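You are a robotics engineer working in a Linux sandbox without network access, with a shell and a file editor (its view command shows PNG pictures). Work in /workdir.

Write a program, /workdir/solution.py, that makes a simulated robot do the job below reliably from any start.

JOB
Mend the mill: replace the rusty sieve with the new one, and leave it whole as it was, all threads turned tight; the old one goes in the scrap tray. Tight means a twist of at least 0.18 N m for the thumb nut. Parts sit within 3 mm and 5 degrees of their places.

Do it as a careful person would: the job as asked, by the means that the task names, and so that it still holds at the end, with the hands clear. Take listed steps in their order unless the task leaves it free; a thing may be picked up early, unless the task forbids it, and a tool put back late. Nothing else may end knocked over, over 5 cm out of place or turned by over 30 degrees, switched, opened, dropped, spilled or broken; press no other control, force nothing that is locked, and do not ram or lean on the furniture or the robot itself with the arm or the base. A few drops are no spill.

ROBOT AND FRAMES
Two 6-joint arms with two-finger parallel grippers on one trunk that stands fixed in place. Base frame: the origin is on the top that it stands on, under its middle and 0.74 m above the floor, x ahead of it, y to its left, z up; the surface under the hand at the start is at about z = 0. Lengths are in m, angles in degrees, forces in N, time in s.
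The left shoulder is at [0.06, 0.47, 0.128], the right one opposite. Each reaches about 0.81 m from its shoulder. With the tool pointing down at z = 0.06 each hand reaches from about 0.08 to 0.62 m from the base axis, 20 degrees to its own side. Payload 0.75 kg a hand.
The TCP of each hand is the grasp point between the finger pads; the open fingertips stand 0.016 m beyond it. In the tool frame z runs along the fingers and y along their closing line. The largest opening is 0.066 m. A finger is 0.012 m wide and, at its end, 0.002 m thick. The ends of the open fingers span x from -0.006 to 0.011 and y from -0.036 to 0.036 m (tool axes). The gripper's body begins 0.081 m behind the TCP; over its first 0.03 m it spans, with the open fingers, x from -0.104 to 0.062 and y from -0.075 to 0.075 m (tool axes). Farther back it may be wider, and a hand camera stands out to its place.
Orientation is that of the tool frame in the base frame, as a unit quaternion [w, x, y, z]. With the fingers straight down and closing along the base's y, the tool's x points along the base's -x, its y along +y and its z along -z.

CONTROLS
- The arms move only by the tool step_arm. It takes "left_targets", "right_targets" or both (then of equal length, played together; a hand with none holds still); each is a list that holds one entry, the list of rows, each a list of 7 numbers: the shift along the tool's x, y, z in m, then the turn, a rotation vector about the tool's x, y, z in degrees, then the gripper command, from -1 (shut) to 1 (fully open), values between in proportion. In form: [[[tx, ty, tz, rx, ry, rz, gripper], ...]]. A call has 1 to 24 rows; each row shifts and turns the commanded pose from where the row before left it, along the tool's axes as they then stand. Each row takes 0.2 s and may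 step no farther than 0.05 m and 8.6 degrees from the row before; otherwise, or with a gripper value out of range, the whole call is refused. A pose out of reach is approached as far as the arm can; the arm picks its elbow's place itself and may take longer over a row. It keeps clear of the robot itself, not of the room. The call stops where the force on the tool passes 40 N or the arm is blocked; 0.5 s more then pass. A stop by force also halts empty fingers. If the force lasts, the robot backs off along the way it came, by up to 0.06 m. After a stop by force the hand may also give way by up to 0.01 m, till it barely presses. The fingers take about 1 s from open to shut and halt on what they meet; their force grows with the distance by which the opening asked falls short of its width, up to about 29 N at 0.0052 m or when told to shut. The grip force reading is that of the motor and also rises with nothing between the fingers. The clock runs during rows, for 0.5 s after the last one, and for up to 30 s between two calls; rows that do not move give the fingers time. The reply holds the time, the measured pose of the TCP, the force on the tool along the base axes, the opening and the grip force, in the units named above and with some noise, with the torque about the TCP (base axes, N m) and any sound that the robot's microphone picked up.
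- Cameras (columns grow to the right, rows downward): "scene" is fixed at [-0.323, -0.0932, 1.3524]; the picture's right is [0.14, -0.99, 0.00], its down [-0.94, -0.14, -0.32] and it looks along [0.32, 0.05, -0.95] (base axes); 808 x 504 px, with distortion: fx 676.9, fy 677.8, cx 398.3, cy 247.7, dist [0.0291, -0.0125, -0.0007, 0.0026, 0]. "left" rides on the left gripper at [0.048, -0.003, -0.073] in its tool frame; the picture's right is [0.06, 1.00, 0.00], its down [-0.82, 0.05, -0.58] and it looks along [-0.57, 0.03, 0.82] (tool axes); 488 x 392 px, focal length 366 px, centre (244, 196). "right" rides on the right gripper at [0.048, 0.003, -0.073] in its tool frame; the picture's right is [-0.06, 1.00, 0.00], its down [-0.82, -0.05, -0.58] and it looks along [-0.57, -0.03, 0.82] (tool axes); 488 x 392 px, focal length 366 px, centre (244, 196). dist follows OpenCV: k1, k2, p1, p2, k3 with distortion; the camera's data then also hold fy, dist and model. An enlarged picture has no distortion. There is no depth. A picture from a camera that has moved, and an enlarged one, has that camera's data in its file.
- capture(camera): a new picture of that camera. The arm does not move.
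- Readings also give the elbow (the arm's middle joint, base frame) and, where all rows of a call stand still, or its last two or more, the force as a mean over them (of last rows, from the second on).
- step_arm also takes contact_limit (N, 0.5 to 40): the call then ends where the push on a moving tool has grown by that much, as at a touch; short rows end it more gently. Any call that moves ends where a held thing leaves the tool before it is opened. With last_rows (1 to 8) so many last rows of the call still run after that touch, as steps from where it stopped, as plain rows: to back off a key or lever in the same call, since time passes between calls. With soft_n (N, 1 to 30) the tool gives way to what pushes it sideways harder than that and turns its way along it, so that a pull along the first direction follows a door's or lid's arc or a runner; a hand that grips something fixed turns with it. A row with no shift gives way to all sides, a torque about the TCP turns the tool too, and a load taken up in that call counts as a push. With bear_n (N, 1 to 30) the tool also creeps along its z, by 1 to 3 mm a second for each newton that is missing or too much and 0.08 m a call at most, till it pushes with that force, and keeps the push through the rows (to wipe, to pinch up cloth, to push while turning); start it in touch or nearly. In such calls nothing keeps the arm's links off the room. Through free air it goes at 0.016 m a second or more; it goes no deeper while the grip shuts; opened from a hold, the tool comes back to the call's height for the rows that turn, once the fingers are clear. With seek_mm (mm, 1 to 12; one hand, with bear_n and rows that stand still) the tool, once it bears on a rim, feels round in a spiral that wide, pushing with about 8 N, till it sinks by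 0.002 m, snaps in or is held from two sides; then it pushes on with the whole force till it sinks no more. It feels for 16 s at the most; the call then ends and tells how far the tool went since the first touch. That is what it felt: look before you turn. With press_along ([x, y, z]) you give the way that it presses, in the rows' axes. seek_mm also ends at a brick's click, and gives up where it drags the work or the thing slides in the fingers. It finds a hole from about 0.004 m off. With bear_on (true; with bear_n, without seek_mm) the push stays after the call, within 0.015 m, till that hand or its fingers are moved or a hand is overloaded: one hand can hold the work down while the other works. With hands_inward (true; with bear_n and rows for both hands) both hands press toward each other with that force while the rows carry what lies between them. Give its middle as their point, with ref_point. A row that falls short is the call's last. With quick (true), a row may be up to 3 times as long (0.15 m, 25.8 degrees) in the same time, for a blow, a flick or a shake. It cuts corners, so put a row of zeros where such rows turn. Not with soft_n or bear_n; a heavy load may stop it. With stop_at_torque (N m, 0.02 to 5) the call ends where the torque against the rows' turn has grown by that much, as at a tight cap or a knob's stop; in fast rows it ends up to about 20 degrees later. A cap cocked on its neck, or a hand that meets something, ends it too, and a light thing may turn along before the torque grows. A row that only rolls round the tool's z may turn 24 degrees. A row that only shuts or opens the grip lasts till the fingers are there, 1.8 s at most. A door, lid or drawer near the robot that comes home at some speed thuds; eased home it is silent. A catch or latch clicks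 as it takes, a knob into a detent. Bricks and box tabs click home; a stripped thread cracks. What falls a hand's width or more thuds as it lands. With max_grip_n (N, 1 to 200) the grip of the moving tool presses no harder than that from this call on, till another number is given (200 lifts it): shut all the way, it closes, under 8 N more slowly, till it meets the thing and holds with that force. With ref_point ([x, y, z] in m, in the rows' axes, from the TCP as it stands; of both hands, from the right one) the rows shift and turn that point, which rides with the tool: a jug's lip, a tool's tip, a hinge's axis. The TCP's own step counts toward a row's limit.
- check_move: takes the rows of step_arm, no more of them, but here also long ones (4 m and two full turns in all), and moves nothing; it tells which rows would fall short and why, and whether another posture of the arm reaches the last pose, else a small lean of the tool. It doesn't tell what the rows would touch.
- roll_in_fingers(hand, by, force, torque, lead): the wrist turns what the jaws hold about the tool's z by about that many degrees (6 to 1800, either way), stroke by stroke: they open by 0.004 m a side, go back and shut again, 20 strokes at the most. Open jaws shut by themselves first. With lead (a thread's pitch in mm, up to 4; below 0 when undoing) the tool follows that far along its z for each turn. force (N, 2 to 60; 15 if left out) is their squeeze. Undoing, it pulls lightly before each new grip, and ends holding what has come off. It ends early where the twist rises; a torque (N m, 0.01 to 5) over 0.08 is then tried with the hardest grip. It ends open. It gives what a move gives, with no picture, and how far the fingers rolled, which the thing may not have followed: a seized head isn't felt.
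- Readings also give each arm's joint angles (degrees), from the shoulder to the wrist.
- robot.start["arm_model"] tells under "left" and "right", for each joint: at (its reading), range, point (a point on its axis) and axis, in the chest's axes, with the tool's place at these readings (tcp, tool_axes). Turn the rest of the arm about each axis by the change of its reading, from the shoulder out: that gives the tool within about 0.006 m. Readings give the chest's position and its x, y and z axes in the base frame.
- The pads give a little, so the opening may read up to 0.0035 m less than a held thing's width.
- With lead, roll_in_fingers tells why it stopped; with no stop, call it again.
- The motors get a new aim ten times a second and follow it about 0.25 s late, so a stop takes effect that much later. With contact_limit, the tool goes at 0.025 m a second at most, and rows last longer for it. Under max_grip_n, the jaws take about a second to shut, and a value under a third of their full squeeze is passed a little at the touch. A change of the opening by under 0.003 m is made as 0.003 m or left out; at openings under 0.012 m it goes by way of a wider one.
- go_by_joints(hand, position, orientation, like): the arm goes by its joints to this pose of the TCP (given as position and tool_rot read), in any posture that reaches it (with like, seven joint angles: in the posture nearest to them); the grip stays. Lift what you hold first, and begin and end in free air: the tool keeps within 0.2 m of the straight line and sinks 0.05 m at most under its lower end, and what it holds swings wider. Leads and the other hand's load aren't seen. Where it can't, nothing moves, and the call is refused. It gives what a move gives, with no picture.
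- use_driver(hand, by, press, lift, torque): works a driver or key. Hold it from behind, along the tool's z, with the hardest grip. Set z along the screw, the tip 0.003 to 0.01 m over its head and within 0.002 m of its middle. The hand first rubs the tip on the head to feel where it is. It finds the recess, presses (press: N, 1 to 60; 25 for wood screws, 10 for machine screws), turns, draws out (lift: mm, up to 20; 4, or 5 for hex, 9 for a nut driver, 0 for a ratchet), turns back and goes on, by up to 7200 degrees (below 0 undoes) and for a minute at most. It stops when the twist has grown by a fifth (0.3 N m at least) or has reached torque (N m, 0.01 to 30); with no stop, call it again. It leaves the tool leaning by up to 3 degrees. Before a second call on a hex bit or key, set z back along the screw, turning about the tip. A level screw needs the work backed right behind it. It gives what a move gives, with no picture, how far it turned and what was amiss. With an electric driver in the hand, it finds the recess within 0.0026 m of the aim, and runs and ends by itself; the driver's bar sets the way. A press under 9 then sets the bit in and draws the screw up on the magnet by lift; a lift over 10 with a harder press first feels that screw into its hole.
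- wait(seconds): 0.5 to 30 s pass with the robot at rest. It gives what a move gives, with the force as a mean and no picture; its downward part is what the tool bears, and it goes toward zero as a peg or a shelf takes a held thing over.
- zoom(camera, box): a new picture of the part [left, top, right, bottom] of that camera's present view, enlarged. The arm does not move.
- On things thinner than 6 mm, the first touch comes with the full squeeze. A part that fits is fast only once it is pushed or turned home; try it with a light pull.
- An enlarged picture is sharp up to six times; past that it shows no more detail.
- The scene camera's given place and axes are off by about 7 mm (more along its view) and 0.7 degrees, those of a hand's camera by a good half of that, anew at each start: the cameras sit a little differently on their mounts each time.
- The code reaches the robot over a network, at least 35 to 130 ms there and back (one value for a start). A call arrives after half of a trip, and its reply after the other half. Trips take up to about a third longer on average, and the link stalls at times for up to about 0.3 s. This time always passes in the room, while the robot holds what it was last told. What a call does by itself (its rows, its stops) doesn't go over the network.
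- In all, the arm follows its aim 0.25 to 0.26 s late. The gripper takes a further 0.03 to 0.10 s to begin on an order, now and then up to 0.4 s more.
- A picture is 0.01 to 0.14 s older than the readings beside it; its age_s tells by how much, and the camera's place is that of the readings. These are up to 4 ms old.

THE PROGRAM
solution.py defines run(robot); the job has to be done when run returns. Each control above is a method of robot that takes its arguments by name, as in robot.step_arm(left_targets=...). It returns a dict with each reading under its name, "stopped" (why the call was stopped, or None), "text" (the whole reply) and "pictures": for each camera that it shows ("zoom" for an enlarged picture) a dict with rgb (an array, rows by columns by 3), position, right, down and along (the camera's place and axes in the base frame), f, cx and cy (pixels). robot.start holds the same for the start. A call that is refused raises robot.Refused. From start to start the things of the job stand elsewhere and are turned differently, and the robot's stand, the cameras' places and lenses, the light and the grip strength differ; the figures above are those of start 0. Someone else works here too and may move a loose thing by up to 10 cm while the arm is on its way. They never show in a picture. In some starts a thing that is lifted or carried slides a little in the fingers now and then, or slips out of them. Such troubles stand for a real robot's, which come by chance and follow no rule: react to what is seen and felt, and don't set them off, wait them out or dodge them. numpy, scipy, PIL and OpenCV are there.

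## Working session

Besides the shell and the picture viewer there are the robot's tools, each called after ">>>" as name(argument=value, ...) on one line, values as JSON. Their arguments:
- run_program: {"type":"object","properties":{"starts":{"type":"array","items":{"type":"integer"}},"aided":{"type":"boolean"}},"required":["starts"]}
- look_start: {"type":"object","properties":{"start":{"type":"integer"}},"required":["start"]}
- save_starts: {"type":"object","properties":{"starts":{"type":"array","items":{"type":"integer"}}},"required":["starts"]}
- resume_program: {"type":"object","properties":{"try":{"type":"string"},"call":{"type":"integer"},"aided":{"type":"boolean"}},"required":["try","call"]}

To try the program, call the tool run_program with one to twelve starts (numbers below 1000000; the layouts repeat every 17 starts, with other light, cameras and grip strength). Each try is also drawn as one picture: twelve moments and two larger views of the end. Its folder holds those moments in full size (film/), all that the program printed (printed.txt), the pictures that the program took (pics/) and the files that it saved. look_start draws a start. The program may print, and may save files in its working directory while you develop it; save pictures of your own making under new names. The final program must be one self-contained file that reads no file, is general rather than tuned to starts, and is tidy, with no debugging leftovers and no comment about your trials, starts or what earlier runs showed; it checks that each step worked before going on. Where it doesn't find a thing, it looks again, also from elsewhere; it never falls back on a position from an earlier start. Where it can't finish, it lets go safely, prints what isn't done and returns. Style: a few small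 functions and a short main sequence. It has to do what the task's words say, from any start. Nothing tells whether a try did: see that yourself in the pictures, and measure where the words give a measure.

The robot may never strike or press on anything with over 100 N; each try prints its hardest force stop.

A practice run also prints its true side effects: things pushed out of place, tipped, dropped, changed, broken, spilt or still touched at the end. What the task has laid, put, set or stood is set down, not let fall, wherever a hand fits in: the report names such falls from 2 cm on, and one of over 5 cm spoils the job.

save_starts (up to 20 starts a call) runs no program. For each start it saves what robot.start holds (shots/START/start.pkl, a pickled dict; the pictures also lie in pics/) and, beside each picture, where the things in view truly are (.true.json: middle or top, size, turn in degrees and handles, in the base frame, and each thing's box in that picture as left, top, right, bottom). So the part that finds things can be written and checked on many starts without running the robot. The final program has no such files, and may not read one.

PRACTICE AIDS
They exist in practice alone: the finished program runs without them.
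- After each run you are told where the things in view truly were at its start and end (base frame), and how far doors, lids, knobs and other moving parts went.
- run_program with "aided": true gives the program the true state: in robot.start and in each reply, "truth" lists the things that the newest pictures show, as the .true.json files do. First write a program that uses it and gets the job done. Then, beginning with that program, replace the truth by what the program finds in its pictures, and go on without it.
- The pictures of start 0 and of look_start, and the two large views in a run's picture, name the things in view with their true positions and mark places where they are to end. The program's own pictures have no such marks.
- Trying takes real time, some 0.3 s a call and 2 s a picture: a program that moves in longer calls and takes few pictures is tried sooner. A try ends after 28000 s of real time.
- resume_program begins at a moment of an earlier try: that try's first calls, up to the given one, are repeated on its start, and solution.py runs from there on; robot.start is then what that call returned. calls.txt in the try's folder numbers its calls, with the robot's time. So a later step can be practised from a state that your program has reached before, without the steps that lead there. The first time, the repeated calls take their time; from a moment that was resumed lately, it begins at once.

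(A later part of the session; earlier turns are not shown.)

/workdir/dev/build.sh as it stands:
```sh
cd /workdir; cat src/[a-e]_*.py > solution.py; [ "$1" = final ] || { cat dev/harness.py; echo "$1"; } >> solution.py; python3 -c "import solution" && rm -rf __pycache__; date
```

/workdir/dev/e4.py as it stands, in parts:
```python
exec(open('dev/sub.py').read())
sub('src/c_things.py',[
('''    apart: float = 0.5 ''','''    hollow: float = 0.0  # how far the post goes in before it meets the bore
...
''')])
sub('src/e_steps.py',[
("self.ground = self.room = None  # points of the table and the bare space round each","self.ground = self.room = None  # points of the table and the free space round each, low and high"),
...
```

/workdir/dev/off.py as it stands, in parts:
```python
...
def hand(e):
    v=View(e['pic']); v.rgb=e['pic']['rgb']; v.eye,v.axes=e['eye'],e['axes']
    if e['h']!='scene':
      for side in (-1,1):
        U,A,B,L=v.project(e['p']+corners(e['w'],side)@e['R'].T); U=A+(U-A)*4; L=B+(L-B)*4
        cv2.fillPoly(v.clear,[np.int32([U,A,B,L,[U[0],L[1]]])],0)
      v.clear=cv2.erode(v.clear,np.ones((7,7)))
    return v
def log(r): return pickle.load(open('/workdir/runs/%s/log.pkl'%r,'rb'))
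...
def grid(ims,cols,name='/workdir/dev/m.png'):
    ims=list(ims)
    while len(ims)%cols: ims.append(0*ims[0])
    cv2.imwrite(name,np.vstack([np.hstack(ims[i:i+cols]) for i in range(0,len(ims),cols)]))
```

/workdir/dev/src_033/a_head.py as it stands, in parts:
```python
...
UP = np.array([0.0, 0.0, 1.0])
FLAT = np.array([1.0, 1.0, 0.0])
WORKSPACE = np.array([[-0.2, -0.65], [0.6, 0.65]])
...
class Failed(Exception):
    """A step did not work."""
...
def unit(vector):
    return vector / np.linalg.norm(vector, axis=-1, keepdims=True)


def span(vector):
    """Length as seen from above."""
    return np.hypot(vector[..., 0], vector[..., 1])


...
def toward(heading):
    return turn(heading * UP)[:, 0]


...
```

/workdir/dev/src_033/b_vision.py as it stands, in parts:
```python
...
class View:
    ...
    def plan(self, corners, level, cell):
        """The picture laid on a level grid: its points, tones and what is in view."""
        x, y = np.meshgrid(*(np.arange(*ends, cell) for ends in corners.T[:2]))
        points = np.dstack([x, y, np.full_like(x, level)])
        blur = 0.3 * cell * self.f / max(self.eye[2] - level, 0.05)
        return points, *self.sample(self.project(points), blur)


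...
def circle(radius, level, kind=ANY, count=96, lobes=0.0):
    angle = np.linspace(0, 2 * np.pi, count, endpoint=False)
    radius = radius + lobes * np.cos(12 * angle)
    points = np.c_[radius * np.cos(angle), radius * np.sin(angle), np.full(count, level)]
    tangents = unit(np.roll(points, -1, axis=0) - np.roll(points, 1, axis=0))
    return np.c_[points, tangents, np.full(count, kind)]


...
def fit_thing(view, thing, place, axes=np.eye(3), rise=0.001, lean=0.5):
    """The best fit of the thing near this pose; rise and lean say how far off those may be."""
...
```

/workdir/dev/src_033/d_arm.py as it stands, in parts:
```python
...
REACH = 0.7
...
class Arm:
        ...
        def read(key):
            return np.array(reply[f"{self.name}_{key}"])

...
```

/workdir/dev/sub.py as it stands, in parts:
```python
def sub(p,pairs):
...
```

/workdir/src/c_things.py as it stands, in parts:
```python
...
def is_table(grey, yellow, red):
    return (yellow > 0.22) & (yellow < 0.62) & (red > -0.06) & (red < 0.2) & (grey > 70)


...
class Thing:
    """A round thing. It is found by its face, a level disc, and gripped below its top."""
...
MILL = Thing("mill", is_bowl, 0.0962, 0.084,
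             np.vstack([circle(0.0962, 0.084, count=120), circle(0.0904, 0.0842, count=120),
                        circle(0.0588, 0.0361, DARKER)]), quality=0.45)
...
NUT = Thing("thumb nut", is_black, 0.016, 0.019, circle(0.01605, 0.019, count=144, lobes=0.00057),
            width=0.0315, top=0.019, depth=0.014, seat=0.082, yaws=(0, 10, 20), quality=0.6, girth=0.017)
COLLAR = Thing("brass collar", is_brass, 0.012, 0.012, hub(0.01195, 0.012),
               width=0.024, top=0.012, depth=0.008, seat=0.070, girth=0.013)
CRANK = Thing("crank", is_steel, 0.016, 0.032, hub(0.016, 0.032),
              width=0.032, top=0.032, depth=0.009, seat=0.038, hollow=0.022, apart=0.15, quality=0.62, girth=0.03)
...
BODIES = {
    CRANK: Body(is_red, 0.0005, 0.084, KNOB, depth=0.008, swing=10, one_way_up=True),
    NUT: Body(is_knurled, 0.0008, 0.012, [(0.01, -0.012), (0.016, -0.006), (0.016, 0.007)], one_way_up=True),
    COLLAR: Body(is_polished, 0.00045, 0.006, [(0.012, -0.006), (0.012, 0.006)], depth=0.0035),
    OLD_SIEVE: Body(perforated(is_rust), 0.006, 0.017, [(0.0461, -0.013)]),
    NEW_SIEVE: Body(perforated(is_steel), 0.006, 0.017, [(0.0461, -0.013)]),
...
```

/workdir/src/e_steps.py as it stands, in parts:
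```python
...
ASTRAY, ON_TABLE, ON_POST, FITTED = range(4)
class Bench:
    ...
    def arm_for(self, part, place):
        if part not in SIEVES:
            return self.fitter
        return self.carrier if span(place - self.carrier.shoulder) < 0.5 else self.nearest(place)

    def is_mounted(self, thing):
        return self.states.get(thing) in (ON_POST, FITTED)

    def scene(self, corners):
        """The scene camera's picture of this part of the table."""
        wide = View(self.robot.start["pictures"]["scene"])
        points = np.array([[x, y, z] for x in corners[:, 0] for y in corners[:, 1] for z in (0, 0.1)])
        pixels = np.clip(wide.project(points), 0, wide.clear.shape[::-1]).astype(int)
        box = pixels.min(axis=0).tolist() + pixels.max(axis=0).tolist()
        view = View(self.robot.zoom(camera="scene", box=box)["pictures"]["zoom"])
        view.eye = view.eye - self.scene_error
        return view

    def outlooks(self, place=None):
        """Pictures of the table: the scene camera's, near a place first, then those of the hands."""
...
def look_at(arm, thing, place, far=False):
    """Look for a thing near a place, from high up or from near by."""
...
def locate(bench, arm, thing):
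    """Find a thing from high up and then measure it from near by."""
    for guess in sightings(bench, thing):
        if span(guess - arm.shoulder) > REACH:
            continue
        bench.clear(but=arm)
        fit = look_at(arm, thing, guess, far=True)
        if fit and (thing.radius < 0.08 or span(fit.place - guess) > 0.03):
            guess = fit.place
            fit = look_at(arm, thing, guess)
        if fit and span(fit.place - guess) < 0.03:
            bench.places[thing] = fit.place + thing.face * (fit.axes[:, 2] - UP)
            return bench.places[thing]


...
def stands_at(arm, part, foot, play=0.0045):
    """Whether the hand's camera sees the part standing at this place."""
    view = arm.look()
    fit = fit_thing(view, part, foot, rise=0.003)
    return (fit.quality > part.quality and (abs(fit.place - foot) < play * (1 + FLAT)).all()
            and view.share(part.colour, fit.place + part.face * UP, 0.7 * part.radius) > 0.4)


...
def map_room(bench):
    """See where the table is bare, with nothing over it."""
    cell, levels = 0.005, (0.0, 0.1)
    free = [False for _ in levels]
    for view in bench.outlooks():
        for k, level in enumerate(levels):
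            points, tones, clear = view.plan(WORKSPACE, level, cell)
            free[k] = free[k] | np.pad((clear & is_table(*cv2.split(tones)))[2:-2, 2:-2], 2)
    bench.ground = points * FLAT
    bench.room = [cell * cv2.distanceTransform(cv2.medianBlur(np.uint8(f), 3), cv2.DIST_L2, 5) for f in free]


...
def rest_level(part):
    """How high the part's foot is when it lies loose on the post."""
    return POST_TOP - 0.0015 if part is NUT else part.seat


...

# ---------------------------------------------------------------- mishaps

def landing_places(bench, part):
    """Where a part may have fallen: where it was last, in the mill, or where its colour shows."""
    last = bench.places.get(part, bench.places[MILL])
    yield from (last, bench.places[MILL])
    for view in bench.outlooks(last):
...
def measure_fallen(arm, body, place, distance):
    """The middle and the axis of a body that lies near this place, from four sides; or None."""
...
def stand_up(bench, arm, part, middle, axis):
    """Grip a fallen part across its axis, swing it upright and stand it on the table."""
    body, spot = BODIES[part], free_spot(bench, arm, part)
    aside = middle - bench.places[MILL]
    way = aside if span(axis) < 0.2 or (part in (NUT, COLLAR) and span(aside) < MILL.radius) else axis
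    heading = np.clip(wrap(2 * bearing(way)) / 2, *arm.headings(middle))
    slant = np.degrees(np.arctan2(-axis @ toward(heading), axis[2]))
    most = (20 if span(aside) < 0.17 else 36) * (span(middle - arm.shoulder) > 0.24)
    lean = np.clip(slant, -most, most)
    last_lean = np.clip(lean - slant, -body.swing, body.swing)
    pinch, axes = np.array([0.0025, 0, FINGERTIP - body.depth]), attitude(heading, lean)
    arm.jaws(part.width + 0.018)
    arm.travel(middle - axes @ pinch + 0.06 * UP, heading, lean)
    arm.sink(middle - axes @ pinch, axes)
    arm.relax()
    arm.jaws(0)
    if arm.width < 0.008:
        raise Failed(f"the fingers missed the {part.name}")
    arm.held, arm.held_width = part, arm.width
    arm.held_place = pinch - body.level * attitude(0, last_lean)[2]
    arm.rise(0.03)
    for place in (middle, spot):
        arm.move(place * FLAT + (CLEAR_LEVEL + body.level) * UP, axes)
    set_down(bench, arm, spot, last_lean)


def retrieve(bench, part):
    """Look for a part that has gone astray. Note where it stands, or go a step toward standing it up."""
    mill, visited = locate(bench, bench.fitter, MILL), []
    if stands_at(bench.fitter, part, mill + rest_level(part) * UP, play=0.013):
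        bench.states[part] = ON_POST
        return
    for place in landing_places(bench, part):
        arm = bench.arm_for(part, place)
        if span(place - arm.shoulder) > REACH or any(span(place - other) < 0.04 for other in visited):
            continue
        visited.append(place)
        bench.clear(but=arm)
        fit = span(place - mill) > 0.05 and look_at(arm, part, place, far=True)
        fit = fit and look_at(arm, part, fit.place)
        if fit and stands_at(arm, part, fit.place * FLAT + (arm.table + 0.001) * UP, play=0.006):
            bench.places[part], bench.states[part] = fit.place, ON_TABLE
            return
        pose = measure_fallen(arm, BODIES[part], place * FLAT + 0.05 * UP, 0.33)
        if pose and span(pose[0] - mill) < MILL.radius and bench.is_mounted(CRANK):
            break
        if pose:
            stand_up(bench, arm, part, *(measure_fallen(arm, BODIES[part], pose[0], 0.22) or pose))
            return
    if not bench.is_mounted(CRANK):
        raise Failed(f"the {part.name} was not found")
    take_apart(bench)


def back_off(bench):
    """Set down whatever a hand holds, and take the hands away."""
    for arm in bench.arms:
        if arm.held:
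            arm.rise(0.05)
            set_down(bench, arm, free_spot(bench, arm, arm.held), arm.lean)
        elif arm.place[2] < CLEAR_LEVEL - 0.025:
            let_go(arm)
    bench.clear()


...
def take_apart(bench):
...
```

```bash
cd /workdir && cat dev/room.py; grep -h "> measure_fallen\|find_in brass collar.*Fit" runs/034_start12/printed.txt runs/034_start9/printed.txt | sed -E 's/.*(measure_fallen|find_in)/\1/' | cut -c1-80 | sort | uniq | head -40; cat > dev/t5.py <<'E'
exec(open('/workdir/dev/off.py').read())
BOSS=Thing("boss", is_black, 0.01, 0.019, circle(0.01, 0.019))
for d in sorted(glob.glob('runs/03[34]*')):
    L=log(d[5:]); o=[]
    for i,e in enumerate(L):
        if e['h']!='scene' and e.get('fits') and e['fits'][-1][0]=='thumb nut' and e['fits'][-1][1] and e['fits'][-1][1][0][2]<0.01 and 0.15<e['eye'][2]<0.22:
            t=[t for t in e['truth'] if t['name']=='thumb nut']; p=e['fits'][-1][1][0]
            f=fit_thing(hand(e),BOSS,p*FLAT,rise=0.003); o.append('%d:%s q%.2f %s'%(i,t and t[0]['tilt'],f.quality,np.round((f.place-p*FLAT)*1e3)))
    print(d[5:],*o)
E
python3 dev/t5.py
```

```text
exec(open('/workdir/dev/off.py').read())
ims=[]
for r in ('020_start0','020_start2','020_start8','031_start1','031_start9','031_start10','022_start30','031_start6'):
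    L=log(r); free=[False,False]
    for e in L:
        if e['tag'].startswith('map_room'):
            for k,level in enumerate((0,0.1)):
                p,t,c=hand(e).plan(WORKSPACE,level,0.005); free[k]=free[k]|np.pad((c&is_table(*cv2.split(t)))[2:-2,2:-2],2)
    lo,hi=(.005*cv2.distanceTransform(cv2.medianBlur(np.uint8(f),3),cv2.DIST_L2,5) for f in free); room0=np.minimum(lo+.02,hi-.03)
    g=p*FLAT; mill=np.array([t for e in L for t in e['truth'] if t['name']=='rusty sieve'][0]['centre']); sh=np.array([.06,.47*np.sign(mill[1]),0]); P={MILL:mill}
    im=np.uint8(np.dstack([free[0]*120,free[1]*120,(room0>0.075)*120])); o=[]
    for part,en in ((NUT,.09),(COLLAR,.09),(CRANK,.12),(OLD_SIEVE,.12)):
        room=room0*(abs(span(g-sh)-.35)<.1)*(g[...,0]>.1)
        for k,q in P.items(): room=np.minimum(room,span(g-q)-(.085 if k is CRANK else k.radius))
        m=np.minimum(room,en)-.05*span(g-mill); b=np.unravel_index(m.argmax(),m.shape); P[part]=g[b]; o.append('%.0f,%.0f r%.0f lo%.0f hi%.0f'%(*g[b][:2]*1e3,room[b]*1e3,lo[b]*1e3,hi[b]*1e3))
        cv2.circle(im,(int(b[1]),int(b[0])),int((.06 if part is CRANK else part.radius)/.005),(255,255,255) if part is not OLD_SIEVE else (0,0,255),1)
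    print(r,' | '.join(o)); ims.append(cv2.resize(im.transpose(1,0,2)[::-1,::-1],(390,240)))
grid(ims,4)
find_in brass collar -0.0002973 = Fit([284.2 322.6  -1.1] tilt 0.0 q 0.95 seen 1
find_in brass collar -0.0002973 = Fit([284.8 320.5  -1.4] tilt 0.0 q 0.93 seen 1
find_in brass collar -0.0002973 = Fit([285.1 320.5  -1.7] tilt 0.1 q 0.89 seen 1
find_in brass collar -0.0002973 = Fit([285.1 323.8  -1.1] tilt 0.0 q 0.89 seen 1
find_in brass collar -0.0002973 = Fit([570.6 481.4  -0.8] tilt 0.0 q 0.41 seen 1
find_in brass collar -0.001185 = Fit([546.4 458.9  -1.3] tilt 0.0 q 0.49 seen 0.
find_in brass collar -0.001185 = Fit([547.8 466.6  -1.5] tilt 0.0 q 0.44 seen 0.
find_in brass collar -0.001185 = Fit([551.3 582.8  -1.4] tilt 0.0 q 0.53 seen 0.
find_in brass collar -0.001185 = Fit([551.4 583.   -0.9] tilt 0.0 q 0.61 seen 0.
find_in brass collar -0.001185 = Fit([552.8 585.4  -0.8] tilt 0.0 q 0.51 seen 0.
find_in brass collar -0.001185 = Fit([556.2 484.3  -1.2] tilt 0.0 q 0.46 seen 0.
find_in brass collar -0.001185 = Fit([561.2 508.4  -1.3] tilt 0.0 q 0.43 seen 1.
find_in brass collar -0.001185 = Fit([595.4 474.5  -0.9] tilt 0.0 q 0.48 seen 0.
find_in brass collar -0.001185 = Fit([596.5 471.8  -1.4] tilt 0.0 q 0.58 seen 0.
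find_in brass collar 0 = Fit([473.  530.2   0.6] tilt 1.2 q 0.64 seen 1.00) pic 
find_in brass collar 0 = Fit([503.9 446.1   1.9] tilt 1.2 q 0.42 seen 1.00) pic 
find_in brass collar 0 = Fit([520.  578.4  -0.4] tilt 0.7 q 0.47 seen 1.00) pic 
find_in brass collar 0 = Fit([523.3 588.1  -0.3] tilt 0.0 q 0.41 seen 1.00) pic 
find_in brass collar 0 = Fit([546.9 649.8   0. ] tilt 0.0 q 0.61 seen 0.38) pic 
find_in brass collar 0 = Fit([548.1 463.1   0.4] tilt 1.8 q 0.44 seen 1.00) pic 
find_in brass collar 0 = Fit([548.6 460.6   1.9] tilt 1.6 q 0.53 seen 1.00) pic 
find_in brass collar 0 = Fit([549.1 462.1  -1.3] tilt 0.7 q 0.45 seen 1.00) pic 
find_in brass collar 0 = Fit([549.6 462.9  -2.9] tilt 1.0 q 0.47 seen 1.00) pic 
find_in brass collar 0 = Fit([549.7 458.3   3.2] tilt 1.2 q 0.47 seen 1.00) pic 
find_in brass collar 0 = Fit([550.1 457.6   4. ] tilt 1.8 q 0.52 seen 1.00) pic 
find_in brass collar 0 = Fit([550.1 460.9  -1.1] tilt 1.2 q 0.43 seen 1.00) pic 
find_in brass collar 0 = Fit([550.2 456.2   3.3] tilt 0.9 q 0.49 seen 1.00) pic 
find_in brass collar 0 = Fit([559.3 474.9  -0.1] tilt 0.0 q 0.41 seen 1.00) pic 
find_in brass collar 0 = Fit([560.6 474.9  -0.2] tilt 0.0 q 0.45 seen 1.00) pic 
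find_in brass collar 0 = Fit([560.9  62.6  -3.7] tilt 0.9 q 0.51 seen 1.00) pic 
find_in brass collar 0 = Fit([595.9 471.5   0.1] tilt 0.0 q 0.49 seen 0.82) pic 
measure_fallen left brass collar [157.2  48.9  50. ] 0.33
measure_fallen left brass collar [172.8 138.7  52.8] 0.22
measure_fallen left brass collar [190.4  87.5  50. ] 0.33
measure_fallen left brass collar [468.6 396.2  50. ] 0.33
measure_fallen left brass collar [503.9 446.1  50. ] 0.33
measure_fallen left brass collar [520.  578.4  50. ] 0.33
measure_fallen left brass collar [523.2 575.1  50. ] 0.33
measure_fallen left brass collar [535.2 596.2  50. ] 0.33
measure_fallen left brass collar [546.9 649.8  50. ] 0.33
033_start34 103:0 q0.27 [-6. -2. -0.]
033_start35 108:0 q0.31 [7. 1. 0.]
033_start36 113:0 q0.28 [ 2. -5.  1.]
033_start37 111:0 q0.28 [ 0.  7. -1.]
033_start38 125:0 q0.24 [5. 0. 1.]
033_start39 103:0 q0.31 [ 2.  7. -1.]
033_start40 132:0 q0.30 [-0.  7. -1.] 137:0 q0.22 [ 6. -1.  1.] 138:0 q0.24 [-6.  1. -1.] 141:0 q0.26 [ 6. -1.  0.] 147:0 q0.22 [-6.  0. -1.] 148:0 q0.23 [-6.  1. -1.] 151:0 q0.22 [-6. -0. -1.]
033_start41 112:0 q0.30 [ 6. -0.  1.]
033_start42 102:0 q0.22 [0. 6. 1.]
033_start43 115:0 q0.25 [ 1. -5.  0.]
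033_start44 113:0 q0.29 [-1.  7. -0.]
033_start45 102:0 q0.27 [ 5.  1. -0.]
034_start1
034_start12 67:0 q0.23 [ 1. -5. -0.] 68:0 q0.23 [ 6. -1. -0.]
034_start14 72:180 q1.00 [ 2. -0. -5.] 73:180 q1.00 [ 2. -0. -4.] 119:180 q0.99 [ 2. -0. -4.]
034_start5 157:0 q0.29 [ 2.  7. -0.]
034_start6 124:0 q0.28 [ 0. -6.  1.]
034_start7 127:0 q0.29 [-0. -5.  0.] 132:0 q0.38 [ 0. -5. -0.] 133:0 q0.41 [ 0. -6. -0.] 136:0 q0.28 [ 4. -1.  2.] 140:0 q0.33 [ 0. -5.  0.] 141:0 q0.27 [ 0. -5.  1.] 144:0 q0.32 [ 0. -5.  0.] 148:0 q0.31 [ 1. -5.  0.] 149:0 q0.27 [ 1. -5.  0.] 152:0 q0.35 [ 1. -5.  0.] 156:0 q0.38 [ 1. -6. -0.] 157:0 q0.26 [ 5. -0.  0.] 160:0 q0.29 [ 5. -1.  1.] 164:0 q0.32 [-1. -5. -0.] 165:0 q0.26 [-6. -1. -0.] 168:0 q0.34 [ 6. -1. -0.]
034_start8 73:0 q0.34 [-0. -6. -0.] 74:0 q0.35 [ 6. -1.  1.] 109:0 q0.33 [5. 1. 0.]
034_start9 142:0 q0.23 [-6. -1. -1.]
```

```bash
cd /workdir && cat > dev/t6.py <<'E'
exec(open('/workdir/dev/off.py').read())
ims=[]
for r in ('034_start12','034_start9','034_start1','034_start5','034_start7','034_start8'):
    L=log(r); free=[False,False]
    for e in L:
        if e['tag'].startswith('map_room'):
            for k,(level,col) in enumerate(((0,is_table),(0.1,is_ground))):
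                p,t,c=hand(e).plan(WORKSPACE,level,0.005); free[k]=free[k]|np.pad((c&col(*cv2.split(t)))[2:-2,2:-2],2)
    lo,hi=(.005*cv2.distanceTransform(cv2.medianBlur(np.uint8(f),3),cv2.DIST_L2,5) for f in free)
    im=np.uint8(np.dstack([free[0]*120,free[1]*120,(hi>0.05)*120]))
    if r in('034_start12','034_start9'):
        for q in ([468,396],[503,446],[520,578],[548,463],[560,62],[595,471],[473,530]):
            b=np.unravel_index(span(p-np.r_[q,0]/1e3).argmin(),hi.shape); print(r,q,lo[b].round(3),hi[b].round(3)); cv2.circle(im,(int(b[1]),int(b[0])),2,(255,255,255),-1)
    ims.append(cv2.resize(im.transpose(1,0,2)[::-1,::-1],(520,320)))
grid(ims,3)
E
python3 dev/t6.py
```

```text
034_start12 [468, 396] 0.005 0.018
034_start12 [503, 446] 0.025 0.016
034_start12 [520, 578] 0.005 0.038
034_start12 [548, 463] 0.005 0.035
034_start12 [560, 62] 0.0 0.0
034_start12 [595, 471] 0.0 0.0
034_start12 [473, 530] 0.048 0.029
034_start9 [468, 396] 0.07 0.052
034_start9 [503, 446] 0.055 0.022
034_start9 [520, 578] 0.025 0.025
034_start9 [548, 463] 0.007 0.022
034_start9 [560, 62] 0.0 0.0
034_start9 [595, 471] 0.0 0.0
034_start9 [473, 530] 0.088 0.031
```

View /workdir/dev/m.png

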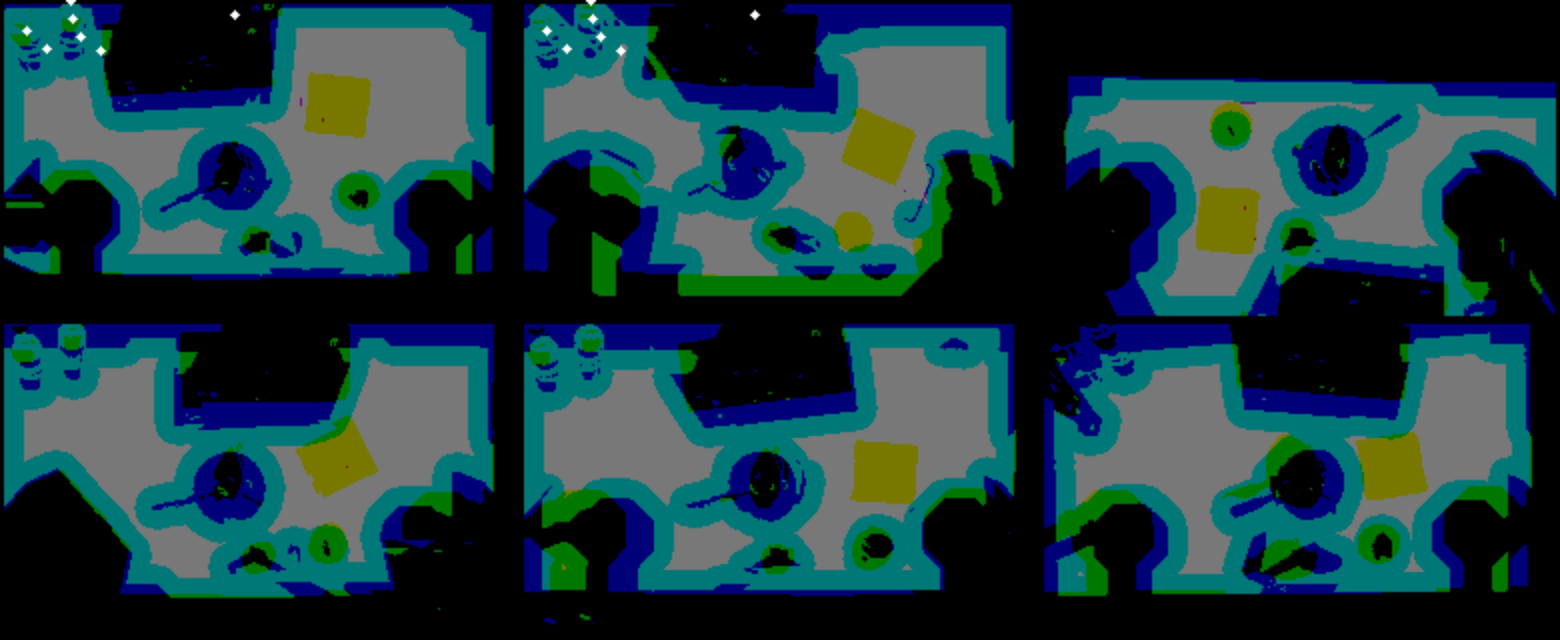

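```bash
cd /workdir && python3 - <<'E'
exec(open('dev/sub.py').read())
sub('src/c_things.py',[('COLLAR = Thing(','''BOSS = Thing("underside of the nut", is_black, 0.01, 0.016, circle(0.01, 0.016), quality=0.7)
COLLAR = Thing(''')])
sub('src/e_steps.py',[
('''    def scene(self, corners):''','''    def can_search(self, arm, thing, place):
        """Whether the arm reaches a place, and it is near the thing's way or clear of all that is tall."""
        near = any(span(place - self.places.get(known, place)) < 0.19 for known in (thing, MILL))
        is_clear = near or not self.room or self.room[1].flat[span(self.ground - place).argmin()] > 0.055
        return is_clear and span(place - arm.shoulder) < REACH

    def scene(self, corners):'''),
('''        if span(guess - arm.shoulder) > REACH:
''','''        if not bench.can_search(arm, thing, guess):
'''),
('''    cell, levels = 0.005, (0.0, 0.1)
    free = [False for _ in levels]
    for view in bench.outlooks():
        for k, level in enumerate(levels):
            points, tones, clear = view.plan(WORKSPACE, level, cell)
            free[k] = free[k] | np.pad((clear & is_table(*cv2.split(tones)))[2:-2, 2:-2], 2)
''','''    cell, free = 0.005, [False, False]
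    for view in bench.outlooks():
        for k, (level, colour) in enumerate([(0.0, is_table), (0.1, is_ground)]):
            points, tones, clear = view.plan(WORKSPACE, level, cell)
            free[k] = free[k] | np.pad((clear & colour(*cv2.split(tones)))[2:-2, 2:-2], 2)
'''),
('''    lean = np.clip(slant, -most, most)
''','''    lean = np.clip(slant, -most, most)
    if 0.07 < span(aside) < 0.135 and middle[2] < arm.table + 0.03:
        lean = -19 * unit(aside * FLAT) @ toward(heading)  # reach in under the bowl's rim
'''),
('''(part in (NUT, COLLAR) and span(aside) < MILL.radius)''','''(part in (NUT, COLLAR) and span(aside) < 0.135)'''),
(('def retrieve(','def back_off('),'''def find_standing(arm, part, place, mill):
    """The part's foot if it stands on the table near this place, well clear of the mill; else None."""
    fit = span(place - mill) > 0.05 and look_at(arm, part, place, far=True)
    fit = fit and span(fit.place - mill) > 0.16 and look_at(arm, part, fit.place)
    return fit if fit and stands_at(arm, part, fit.place * FLAT + (arm.table + 0.001) * UP, play=0.006) else None


def retrieve(bench, part):
    """Look for a part that has gone astray. Note where it stands, or go a step toward standing it up."""
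    mill, visited = locate(bench, bench.fitter, MILL), []
    if stands_at(bench.fitter, part, mill + rest_level(part) * UP, play=0.013):
        bench.states[part] = ON_POST
        return
    for place in landing_places(bench, part):
        arm = bench.arm_for(part, place)
        if not bench.can_search(arm, part, place) or any(span(place - other) < 0.04 for other in visited):
            continue
        visited.append(place)
        bench.clear(but=arm)
        fit = find_standing(arm, part, place, mill)
        if fit and part is NUT and stands_at(arm, BOSS, fit.place, play=0.006):
            stand_up(bench, arm, part, fit.place * FLAT + (arm.table + 0.008) * UP, -UP)
            return
        if fit:
            bench.places[part], bench.states[part] = fit.place, ON_TABLE
            return
        pose = measure_fallen(arm, BODIES[part], place * FLAT + 0.05 * UP, 0.33)
        if pose and span(pose[0] - mill) < 0.135 and bench.is_mounted(CRANK):
            break
        if pose:
            stand_up(bench, arm, part, *(measure_fallen(arm, BODIES[part], pose[0], 0.22) or pose))
            return
    if not bench.is_mounted(CRANK):
        raise Failed(f"the {part.name} was not found")
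    take_apart(bench)


'''),
])
E
grep -n "def back_off" -B4 src/e_steps.py; cat dev/sub.py; grep -h "locate left mill =" runs/034_start[57]/printed.txt | awk '{print $2,$(NF-2),$(NF-1)}' | tr '\n' ' '; grep -h "find_in thumb nut.*Fit" runs/034_start7/printed.txt | tail -2 | cut -c1-170;  grep -h "find_in brass.*Fit" runs/034_start5/printed.txt | head -2 | cut -c1-170
```

```text
482-        raise Failed(f"the {part.name} was not found")
483-    take_apart(bench)
484-
485-
486:def back_off(bench):
def sub(p,pairs):
    s=open(p).read()
    for a,b in pairs:
        if isinstance(a,tuple):
            i=s.index(a[0]); j=s.index(a[1],i) if a[1] else len(s); s=s[:i]+b+s[j:]
        else:
            assert s.count(a)==1,(p,a,s.count(a)); s=s.replace(a,b)
    open(p,'w').write(s)
#26 [200.3 66.6 #80 [181.1 60.9 #216 [180.6 59.5 #255 [180.6 60. #280 [180.6 59.8 #303 [180.5 59.7 #428 [180.7 59.8 #508 [181. 59.1 #584 [180.7 59.5 #604 [178.2 57.7 #614 [178.2 57.8 #643 [173.3 54.3 #653 [173.2 54.4 #677 [164.4 49.4 #687 [164. 49.6 #711 [160.9 46.8 #721 [161. 46.9 #768 [160.9 46.8 #27 [173.7 23.6 #80 [183.6 27.4 #231 [185.2 18. #268 [185.1 17.7 #307 [185.3 17.8 #473 [185.6 17.5 #543 [185.9 17.6 #556 [185.4 17.4 #637 [185.7 17.7 #664 [185.9 17.6 #674 [185.5 17.4 #730 [185.8 17.5 #758 [186.1 17.6 #768 [185.8 17.5 #787 [185.7 17.7 #797 17.5 -1. #816 [185.4 17.4 #826 [185.8 17.3 #845 [185.8 17.6 #855 17.4 -1. #874 [185.5 17.5 #884 [185.4 17.6  944.9 #886 . . . < find_in thumb nut -0.001093 = Fit([217.5 132.   -2.7] tilt 0.0 q 0.98 seen 1.00) pic 167 true [217 131   0] yaw 53.0 tilt 0
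 947.6 #889 . . . < find_in thumb nut -0.001093 = Fit([216.5 131.5  -3.4] tilt 0.1 q 1.00 seen 1.00) pic 168 true [217 131   0] yaw 53.0 tilt 0
 319.3 #293 . < find_in brass collar 0 = Fit([245.2 165.    1.5] tilt 0.7 q 0.84 seen 1.00) pic 67 true [249 167   0] yaw -83.0 tilt 0
 322.9 #296 . < find_in brass collar -0.0006761 = Fit([249.4 164.1  -1.4] tilt 0.0 q 0.70 seen 1.00) pic 68 true [249 167   0] yaw -83.0 tilt 0
```

```bash
cd /workdir && python3 - <<'E'
exec(open('dev/sub.py').read())
sub('src/e_steps.py',[
(('def find_standing(','def back_off('),'''def find_pose(arm, part, place, mill):
    """The middle and the axis of a part that stands or lies near this place; or None."""
    body = BODIES[part]
    fit = span(place - mill) > 0.05 and look_at(arm, part, place, far=True)
    fit = fit and look_at(arm, part, fit.place, far=span(fit.place - mill) < BY_THE_MILL)
    foot = fit and fit.place * FLAT + arm.table * UP
    if fit and stands_at(arm, part, foot, play=0.0065):
        if part is NUT and stands_at(arm, BOSS, foot, play=0.0065):
            return foot + (part.top - body.level) * UP, -UP
        return foot + body.level * UP, UP
    pose = measure_fallen(arm, body, place * FLAT + 0.05 * UP, 0.33)
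    return pose and (measure_fallen(arm, body, pose[0], 0.22) or pose)


def retrieve(bench, part):
    """Look for a part that has gone astray. Note where it stands, or go a step toward standing it up."""
    mill, visited = locate(bench, bench.fitter, MILL), []
    if stands_at(bench.fitter, part, mill + rest_level(part) * UP, play=0.013):
        bench.states[part] = ON_POST
        return
    for place in landing_places(bench, part):
        arm = bench.arm_for(part, place)
        if not bench.can_search(arm, part, place) or any(span(place - other) < 0.04 for other in visited):
            continue
        visited.append(place)
        bench.clear(but=arm)
        pose = find_pose(arm, part, place, mill)
        if pose:
            middle, axis = pose
            is_by_mill = span(middle - mill) < BY_THE_MILL
            if axis[2] == 1 and (part is CRANK or not is_by_mill):
                bench.places[part], bench.states[part] = middle * FLAT, ON_TABLE
            elif is_by_mill and bench.is_mounted(CRANK):
                take_apart(bench)
            else:
                stand_up(bench, arm, part, middle, axis)
            return
    if not bench.is_mounted(CRANK):
        raise Failed(f"the {part.name} was not found")
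    take_apart(bench)  # the part may lie under the paddles


'''),
('''# ---------------------------------------------------------------- mishaps

''','''# ---------------------------------------------------------------- mishaps

BY_THE_MILL = 0.16  # within this distance of the post, the bowl is in the hand's way


'''),
('most = (20 if span(aside) < 0.17 else 36)','most = (20 if span(aside) < BY_THE_MILL else 36)'),
])
E
sh dev/build.sh "CHANCE={(n,m):0.45 for n in ('thumb nut','brass collar') for m in (True,False)}; RANGE=(0.03,0.16); MAXPICS=300"; tail -1 runs/034_start1/solution.py 2>/dev/null; ls runs/034_start1
```

```text
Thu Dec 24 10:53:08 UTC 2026
CHANCE={('thumb nut',False):.5,('thumb nut',True):.5,('brass collar',False):.5,('brass collar',True):.5}; MAXTRIES=7; MAXPICS=330
calls.txt
film
film.png
log.pkl
pics
printed.txt
solution.py
state_0.pkl
state_252.pkl
state_391.pkl
state_439.pkl
state_487.pkl
state_535.pkl
state_583.pkl
state_631.pkl
state_679.pkl
state_74.pkl
```

```bash
cd /workdir && sh dev/build.sh "CHANCE={('thumb nut',False):.5,('thumb nut',True):.5,('brass collar',False):.5,('brass collar',True):.5}; MAXTRIES=7; MAXPICS=330"
```

```text
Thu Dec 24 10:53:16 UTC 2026
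```

>>> run_program(starts=[1,5,7,12,14,2,3,10], aided=true)

```text
start 1: the program ran to its end; ended at 993 s after 902 calls; force stops 0; side effects: none; picture: runs/035_start1/film.png
truly, at the start (base frame, m): food mill bowl middle [0.2, -0.124, 0.046], turned 99.0 degrees; new sieve middle [0.277, 0.17, 0.012], turned 75.0 degrees; paddle crank middle [0.197, -0.062, 0.088], turned 79.0 degrees; thumb nut middle [0.192, -0.076, 0.091], turned 99.0 degrees; rusty sieve middle [0.192, -0.076, 0.048], turned 99.0 degrees; scrap top [0.043, 0.176, 0.004], turned 86.0 degrees; scrap tray middle [0.043, 0.176, 0.011], turned 86.0 degrees
truly, at the end (base frame, m): food mill bowl middle [0.199, -0.1, 0.046], turned 94.0 degrees; new sieve middle [0.195, -0.05, 0.048], turned 48.0 degrees; paddle crank middle [0.2, -0.037, 0.088], turned 75.0 degrees; brass collar middle [0.195, -0.05, 0.076], turned -136.0 degrees; thumb nut middle [0.195, -0.051, 0.091], turned 31.0 degrees; rusty sieve middle [0.04, 0.175, 0.016], turned 119.0 degrees; scrap top [0.043, 0.176, 0.004], turned 85.0 degrees; scrap tray middle [0.043, 0.176, 0.011], turned 85.0 degrees

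start 5: the program ran to its end; ended at 868 s after 776 calls; force stops 0; side effects: none; picture: runs/035_start5/film.png
truly, at the start (base frame, m): food mill bowl middle [0.19, 0.113, 0.046], turned -100.0 degrees; new sieve middle [0.034, -0.176, 0.012], turned -125.0 degrees; paddle crank middle [0.174, 0.053, 0.088], turned -120.0 degrees; thumb nut middle [0.182, 0.064, 0.091], turned -100.0 degrees; rusty sieve middle [0.182, 0.064, 0.048], turned -100.0 degrees; scrap top [0.241, -0.196, 0.004], turned -63.0 degrees; food mill leaflet middle [0.473, -0.013, 0.133], turned -89.0 degrees; scrap tray middle [0.241, -0.196, 0.011], turned -63.0 degrees
truly, at the end (base frame, m): food mill bowl middle [0.193, 0.109, 0.046], turned -99.0 degrees; new sieve middle [0.186, 0.061, 0.048], turned -98.0 degrees; paddle crank middle [0.178, 0.049, 0.088], turned -119.0 degrees; brass collar middle [0.186, 0.06, 0.076], turned 128.0 degrees; thumb nut middle [0.186, 0.06, 0.091], turned -37.0 degrees; rusty sieve middle [0.243, -0.198, 0.016], turned -119.0 degrees; scrap top [0.241, -0.196, 0.004], turned -63.0 degrees; scrap tray middle [0.241, -0.196, 0.011], turned -63.0 degrees

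start 7: the program ran to its end; ended at 1350 s after 1266 calls; force stops 0; side effects: none; picture: runs/035_start7/film.png
truly, at the start (base frame, m): food mill bowl middle [0.19, 0.076, 0.046], turned -101.0 degrees; new sieve middle [0.02, -0.232, 0.012], turned -75.0 degrees; paddle crank middle [0.174, 0.016, 0.088], turned -121.0 degrees; thumb nut middle [0.182, 0.027, 0.091], turned -101.0 degrees; rusty sieve middle [0.182, 0.027, 0.048], turned -101.0 degrees; scrap top [0.207, -0.268, 0.004], turned -94.0 degrees; food mill leaflet middle [0.471, 0.029, 0.133], turned -83.0 degrees; scrap tray middle [0.207, -0.268, 0.011], turned -94.0 degrees
truly, at the end (base frame, m): food mill bowl middle [0.192, 0.07, 0.046], turned -103.0 degrees; new sieve middle [0.182, 0.022, 0.048], turned -83.0 degrees; paddle crank middle [0.173, 0.011, 0.088], turned -122.0 degrees; brass collar middle [0.181, 0.022, 0.076], turned 140.0 degrees; thumb nut middle [0.181, 0.022, 0.091], turned -1.0 degrees; rusty sieve middle [0.211, -0.266, 0.016], turned -121.0 degrees; scrap top [0.207, -0.268, 0.004], turned -94.0 degrees; scrap tray middle [0.207, -0.268, 0.011], turned -94.0 degrees; canning jar middle [0.54, 0.47, 0.059], turned -76.0 degrees

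start 12: the program ran to its end; ended at 1255 s after 1246 calls; force stops 0; side effects: none; picture: runs/035_start12/film.png
truly, at the start (base frame, m): food mill bowl middle [0.159, 0.111, 0.046], turned -90.0 degrees; new sieve middle [0.116, -0.245, 0.012], turned -119.0 degrees; paddle crank middle [0.153, 0.049, 0.088], turned -110.0 degrees; thumb nut middle [0.16, 0.062, 0.091], turned -90.0 degrees; rusty sieve middle [0.16, 0.062, 0.048], turned -90.0 degrees; scrap top [0.326, -0.193, 0.004], turned -96.0 degrees; food mill leaflet middle [0.453, 0.179, 0.133], turned -87.0 degrees; scrap tray middle [0.326, -0.193, 0.011], turned -96.0 degrees; canning jar middle [0.54, 0.47, 0.059], turned -76.0 degrees
truly, at the end (base frame, m): food mill bowl middle [0.159, 0.105, 0.046], turned -89.0 degrees; new sieve middle [0.116, -0.245, 0.012], turned -119.0 degrees; paddle crank middle [0.154, 0.042, 0.088], turned -111.0 degrees; brass collar middle [0.148, 0.102, 0.05], turned -83.0 degrees; thumb nut middle [0.069, 0.156, 0.015], turned -52.0 degrees; rusty sieve middle [0.161, 0.055, 0.048], turned -89.0 degrees; scrap top [0.326, -0.193, 0.004], turned -96.0 degrees; scrap tray middle [0.326, -0.193, 0.011], turned -96.0 degrees

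start 14: the program ran to its end; ended at 1398 s after 1195 calls; force stops 1, the hardest at 40 N; side effects: none; picture: runs/035_start14/film.png
truly, at the start (base frame, m): food mill bowl middle [0.201, -0.067, 0.046], turned -99.0 degrees; new sieve middle [-0.006, -0.271, 0.012], turned -88.0 degrees; paddle crank middle [0.187, -0.127, 0.088], turned -119.0 degrees; thumb nut middle [0.195, -0.116, 0.091], turned -99.0 degrees; rusty sieve middle [0.195, -0.116, 0.048], turned -99.0 degrees; scrap top [0.225, -0.345, 0.004], turned -70.0 degrees; scrap tray middle [0.225, -0.345, 0.011], turned -70.0 degrees; canning jar middle [0.51, 0.48, 0.059], turned -101.0 degrees; canning jar middle [0.54, 0.37, 0.059], turned -76.0 degrees
truly, at the end (base frame, m): food mill bowl middle [0.202, -0.066, 0.046], turned -97.0 degrees; new sieve middle [-0.006, -0.271, 0.012], turned -88.0 degrees; paddle crank middle [0.299, -0.505, 0.044], turned -38.0 degrees; brass collar middle [0.374, -0.279, 0.006], turned -127.0 degrees; thumb nut middle [0.304, -0.481, 0.015], turned -167.0 degrees; rusty sieve middle [0.197, -0.115, 0.048], turned -97.0 degrees; scrap top [0.225, -0.345, 0.004], turned -70.0 degrees; canning jar middle [0.51, 0.48, 0.059], turned -101.0 degrees; canning jar middle [0.54, 0.37, 0.059], turned -76.0 degrees; scrap tray middle [0.225, -0.345, 0.011], turned -70.0 degrees

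start 2: the program ran to its end; ended at 1356 s after 1261 calls; force stops 0; side effects: none; picture: runs/035_start2/film.png
truly, at the start (base frame, m): food mill bowl middle [0.207, 0.104, 0.046], turned -104.0 degrees; new sieve middle [0.045, -0.201, 0.012], turned -122.0 degrees; paddle crank middle [0.186, 0.046, 0.088], turned -124.0 degrees; thumb nut middle [0.195, 0.056, 0.091], turned -104.0 degrees; rusty sieve middle [0.195, 0.056, 0.048], turned -104.0 degrees; scrap top [0.243, -0.245, 0.004], turned -73.0 degrees; food mill leaflet middle [0.464, 0.045, 0.133], turned -93.0 degrees; scrap tray middle [0.243, -0.245, 0.011], turned -73.0 degrees
truly, at the end (base frame, m): food mill bowl middle [0.199, 0.091, 0.046], turned -97.0 degrees; new sieve middle [0.045, -0.201, 0.012], turned -122.0 degrees; paddle crank middle [0.329, 0.412, 0.048], turned -43.0 degrees; brass collar middle [0.266, 0.32, 0.006], turned -59.0 degrees; thumb nut middle [0.258, 0.253, 0.015], turned -90.0 degrees; rusty sieve middle [0.193, 0.042, 0.048], turned -97.0 degrees; scrap top [0.243, -0.245, 0.004], turned -73.0 degrees; scrap tray middle [0.243, -0.245, 0.011], turned -73.0 degrees

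start 3: the program ran to its end; ended at 1567 s after 1367 calls; force stops 0; side effects: none; picture: runs/035_start3/film.png
truly, at the start (base frame, m): food mill bowl middle [0.192, 0.084, 0.046], turned -93.0 degrees; new sieve middle [0.009, -0.202, 0.012], turned -96.0 degrees; paddle crank middle [0.184, 0.023, 0.088], turned -113.0 degrees; thumb nut middle [0.191, 0.035, 0.091], turned -93.0 degrees; rusty sieve middle [0.191, 0.035, 0.048], turned -93.0 degrees; scrap top [0.209, -0.186, 0.004], turned -79.0 degrees; food mill leaflet middle [0.469, 0.018, 0.133], turned -100.0 degrees; scrap tray middle [0.209, -0.186, 0.011], turned -79.0 degrees
truly, at the end (base frame, m): food mill bowl middle [0.192, 0.08, 0.046], turned -91.0 degrees; new sieve middle [0.193, 0.031, 0.048], turned -83.0 degrees; paddle crank middle [0.321, 0.435, 0.048], turned -26.0 degrees; brass collar middle [0.31, 0.322, 0.006], turned -52.0 degrees; thumb nut middle [0.089, 0.367, 0.01], turned 105.0 degrees; rusty sieve middle [0.212, -0.184, 0.016], turned -100.0 degrees; scrap top [0.209, -0.186, 0.004], turned -79.0 degrees; scrap tray middle [0.209, -0.186, 0.011], turned -79.0 degrees; canning jar middle [0.51, 0.58, 0.059], turned -101.0 degrees; canning jar middle [0.54, 0.47, 0.059], turned -76.0 degrees

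start 10: the program ran to its end; ended at 1043 s after 1019 calls; force stops 0; side effects: none; picture: runs/035_start10/film.png
truly, at the start (base frame, m): food mill bowl middle [0.163, 0.092, 0.046], turned -92.0 degrees; new sieve middle [0.005, -0.152, 0.012], turned -91.0 degrees; paddle crank middle [0.156, 0.03, 0.088], turned -112.0 degrees; thumb nut middle [0.163, 0.042, 0.091], turned -92.0 degrees; rusty sieve middle [0.163, 0.042, 0.048], turned -92.0 degrees; scrap top [0.21, -0.209, 0.004], turned -83.0 degrees; food mill leaflet middle [0.448, -0.065, 0.133], turned -97.0 degrees; scrap tray middle [0.21, -0.209, 0.011], turned -83.0 degrees
truly, at the end (base frame, m): food mill bowl middle [0.206, 0.103, 0.041], turned -116.0 degrees; new sieve middle [0.005, -0.152, 0.012], turned -91.0 degrees; paddle crank middle [0.352, 0.257, 0.048], turned -85.0 degrees; brass collar middle [0.248, 0.243, 0.006], turned -75.0 degrees; rusty sieve middle [0.191, 0.068, 0.07], turned -116.0 degrees; scrap top [0.21, -0.209, 0.004], turned -83.0 degrees; scrap tray middle [0.21, -0.209, 0.011], turned -83.0 degrees
```

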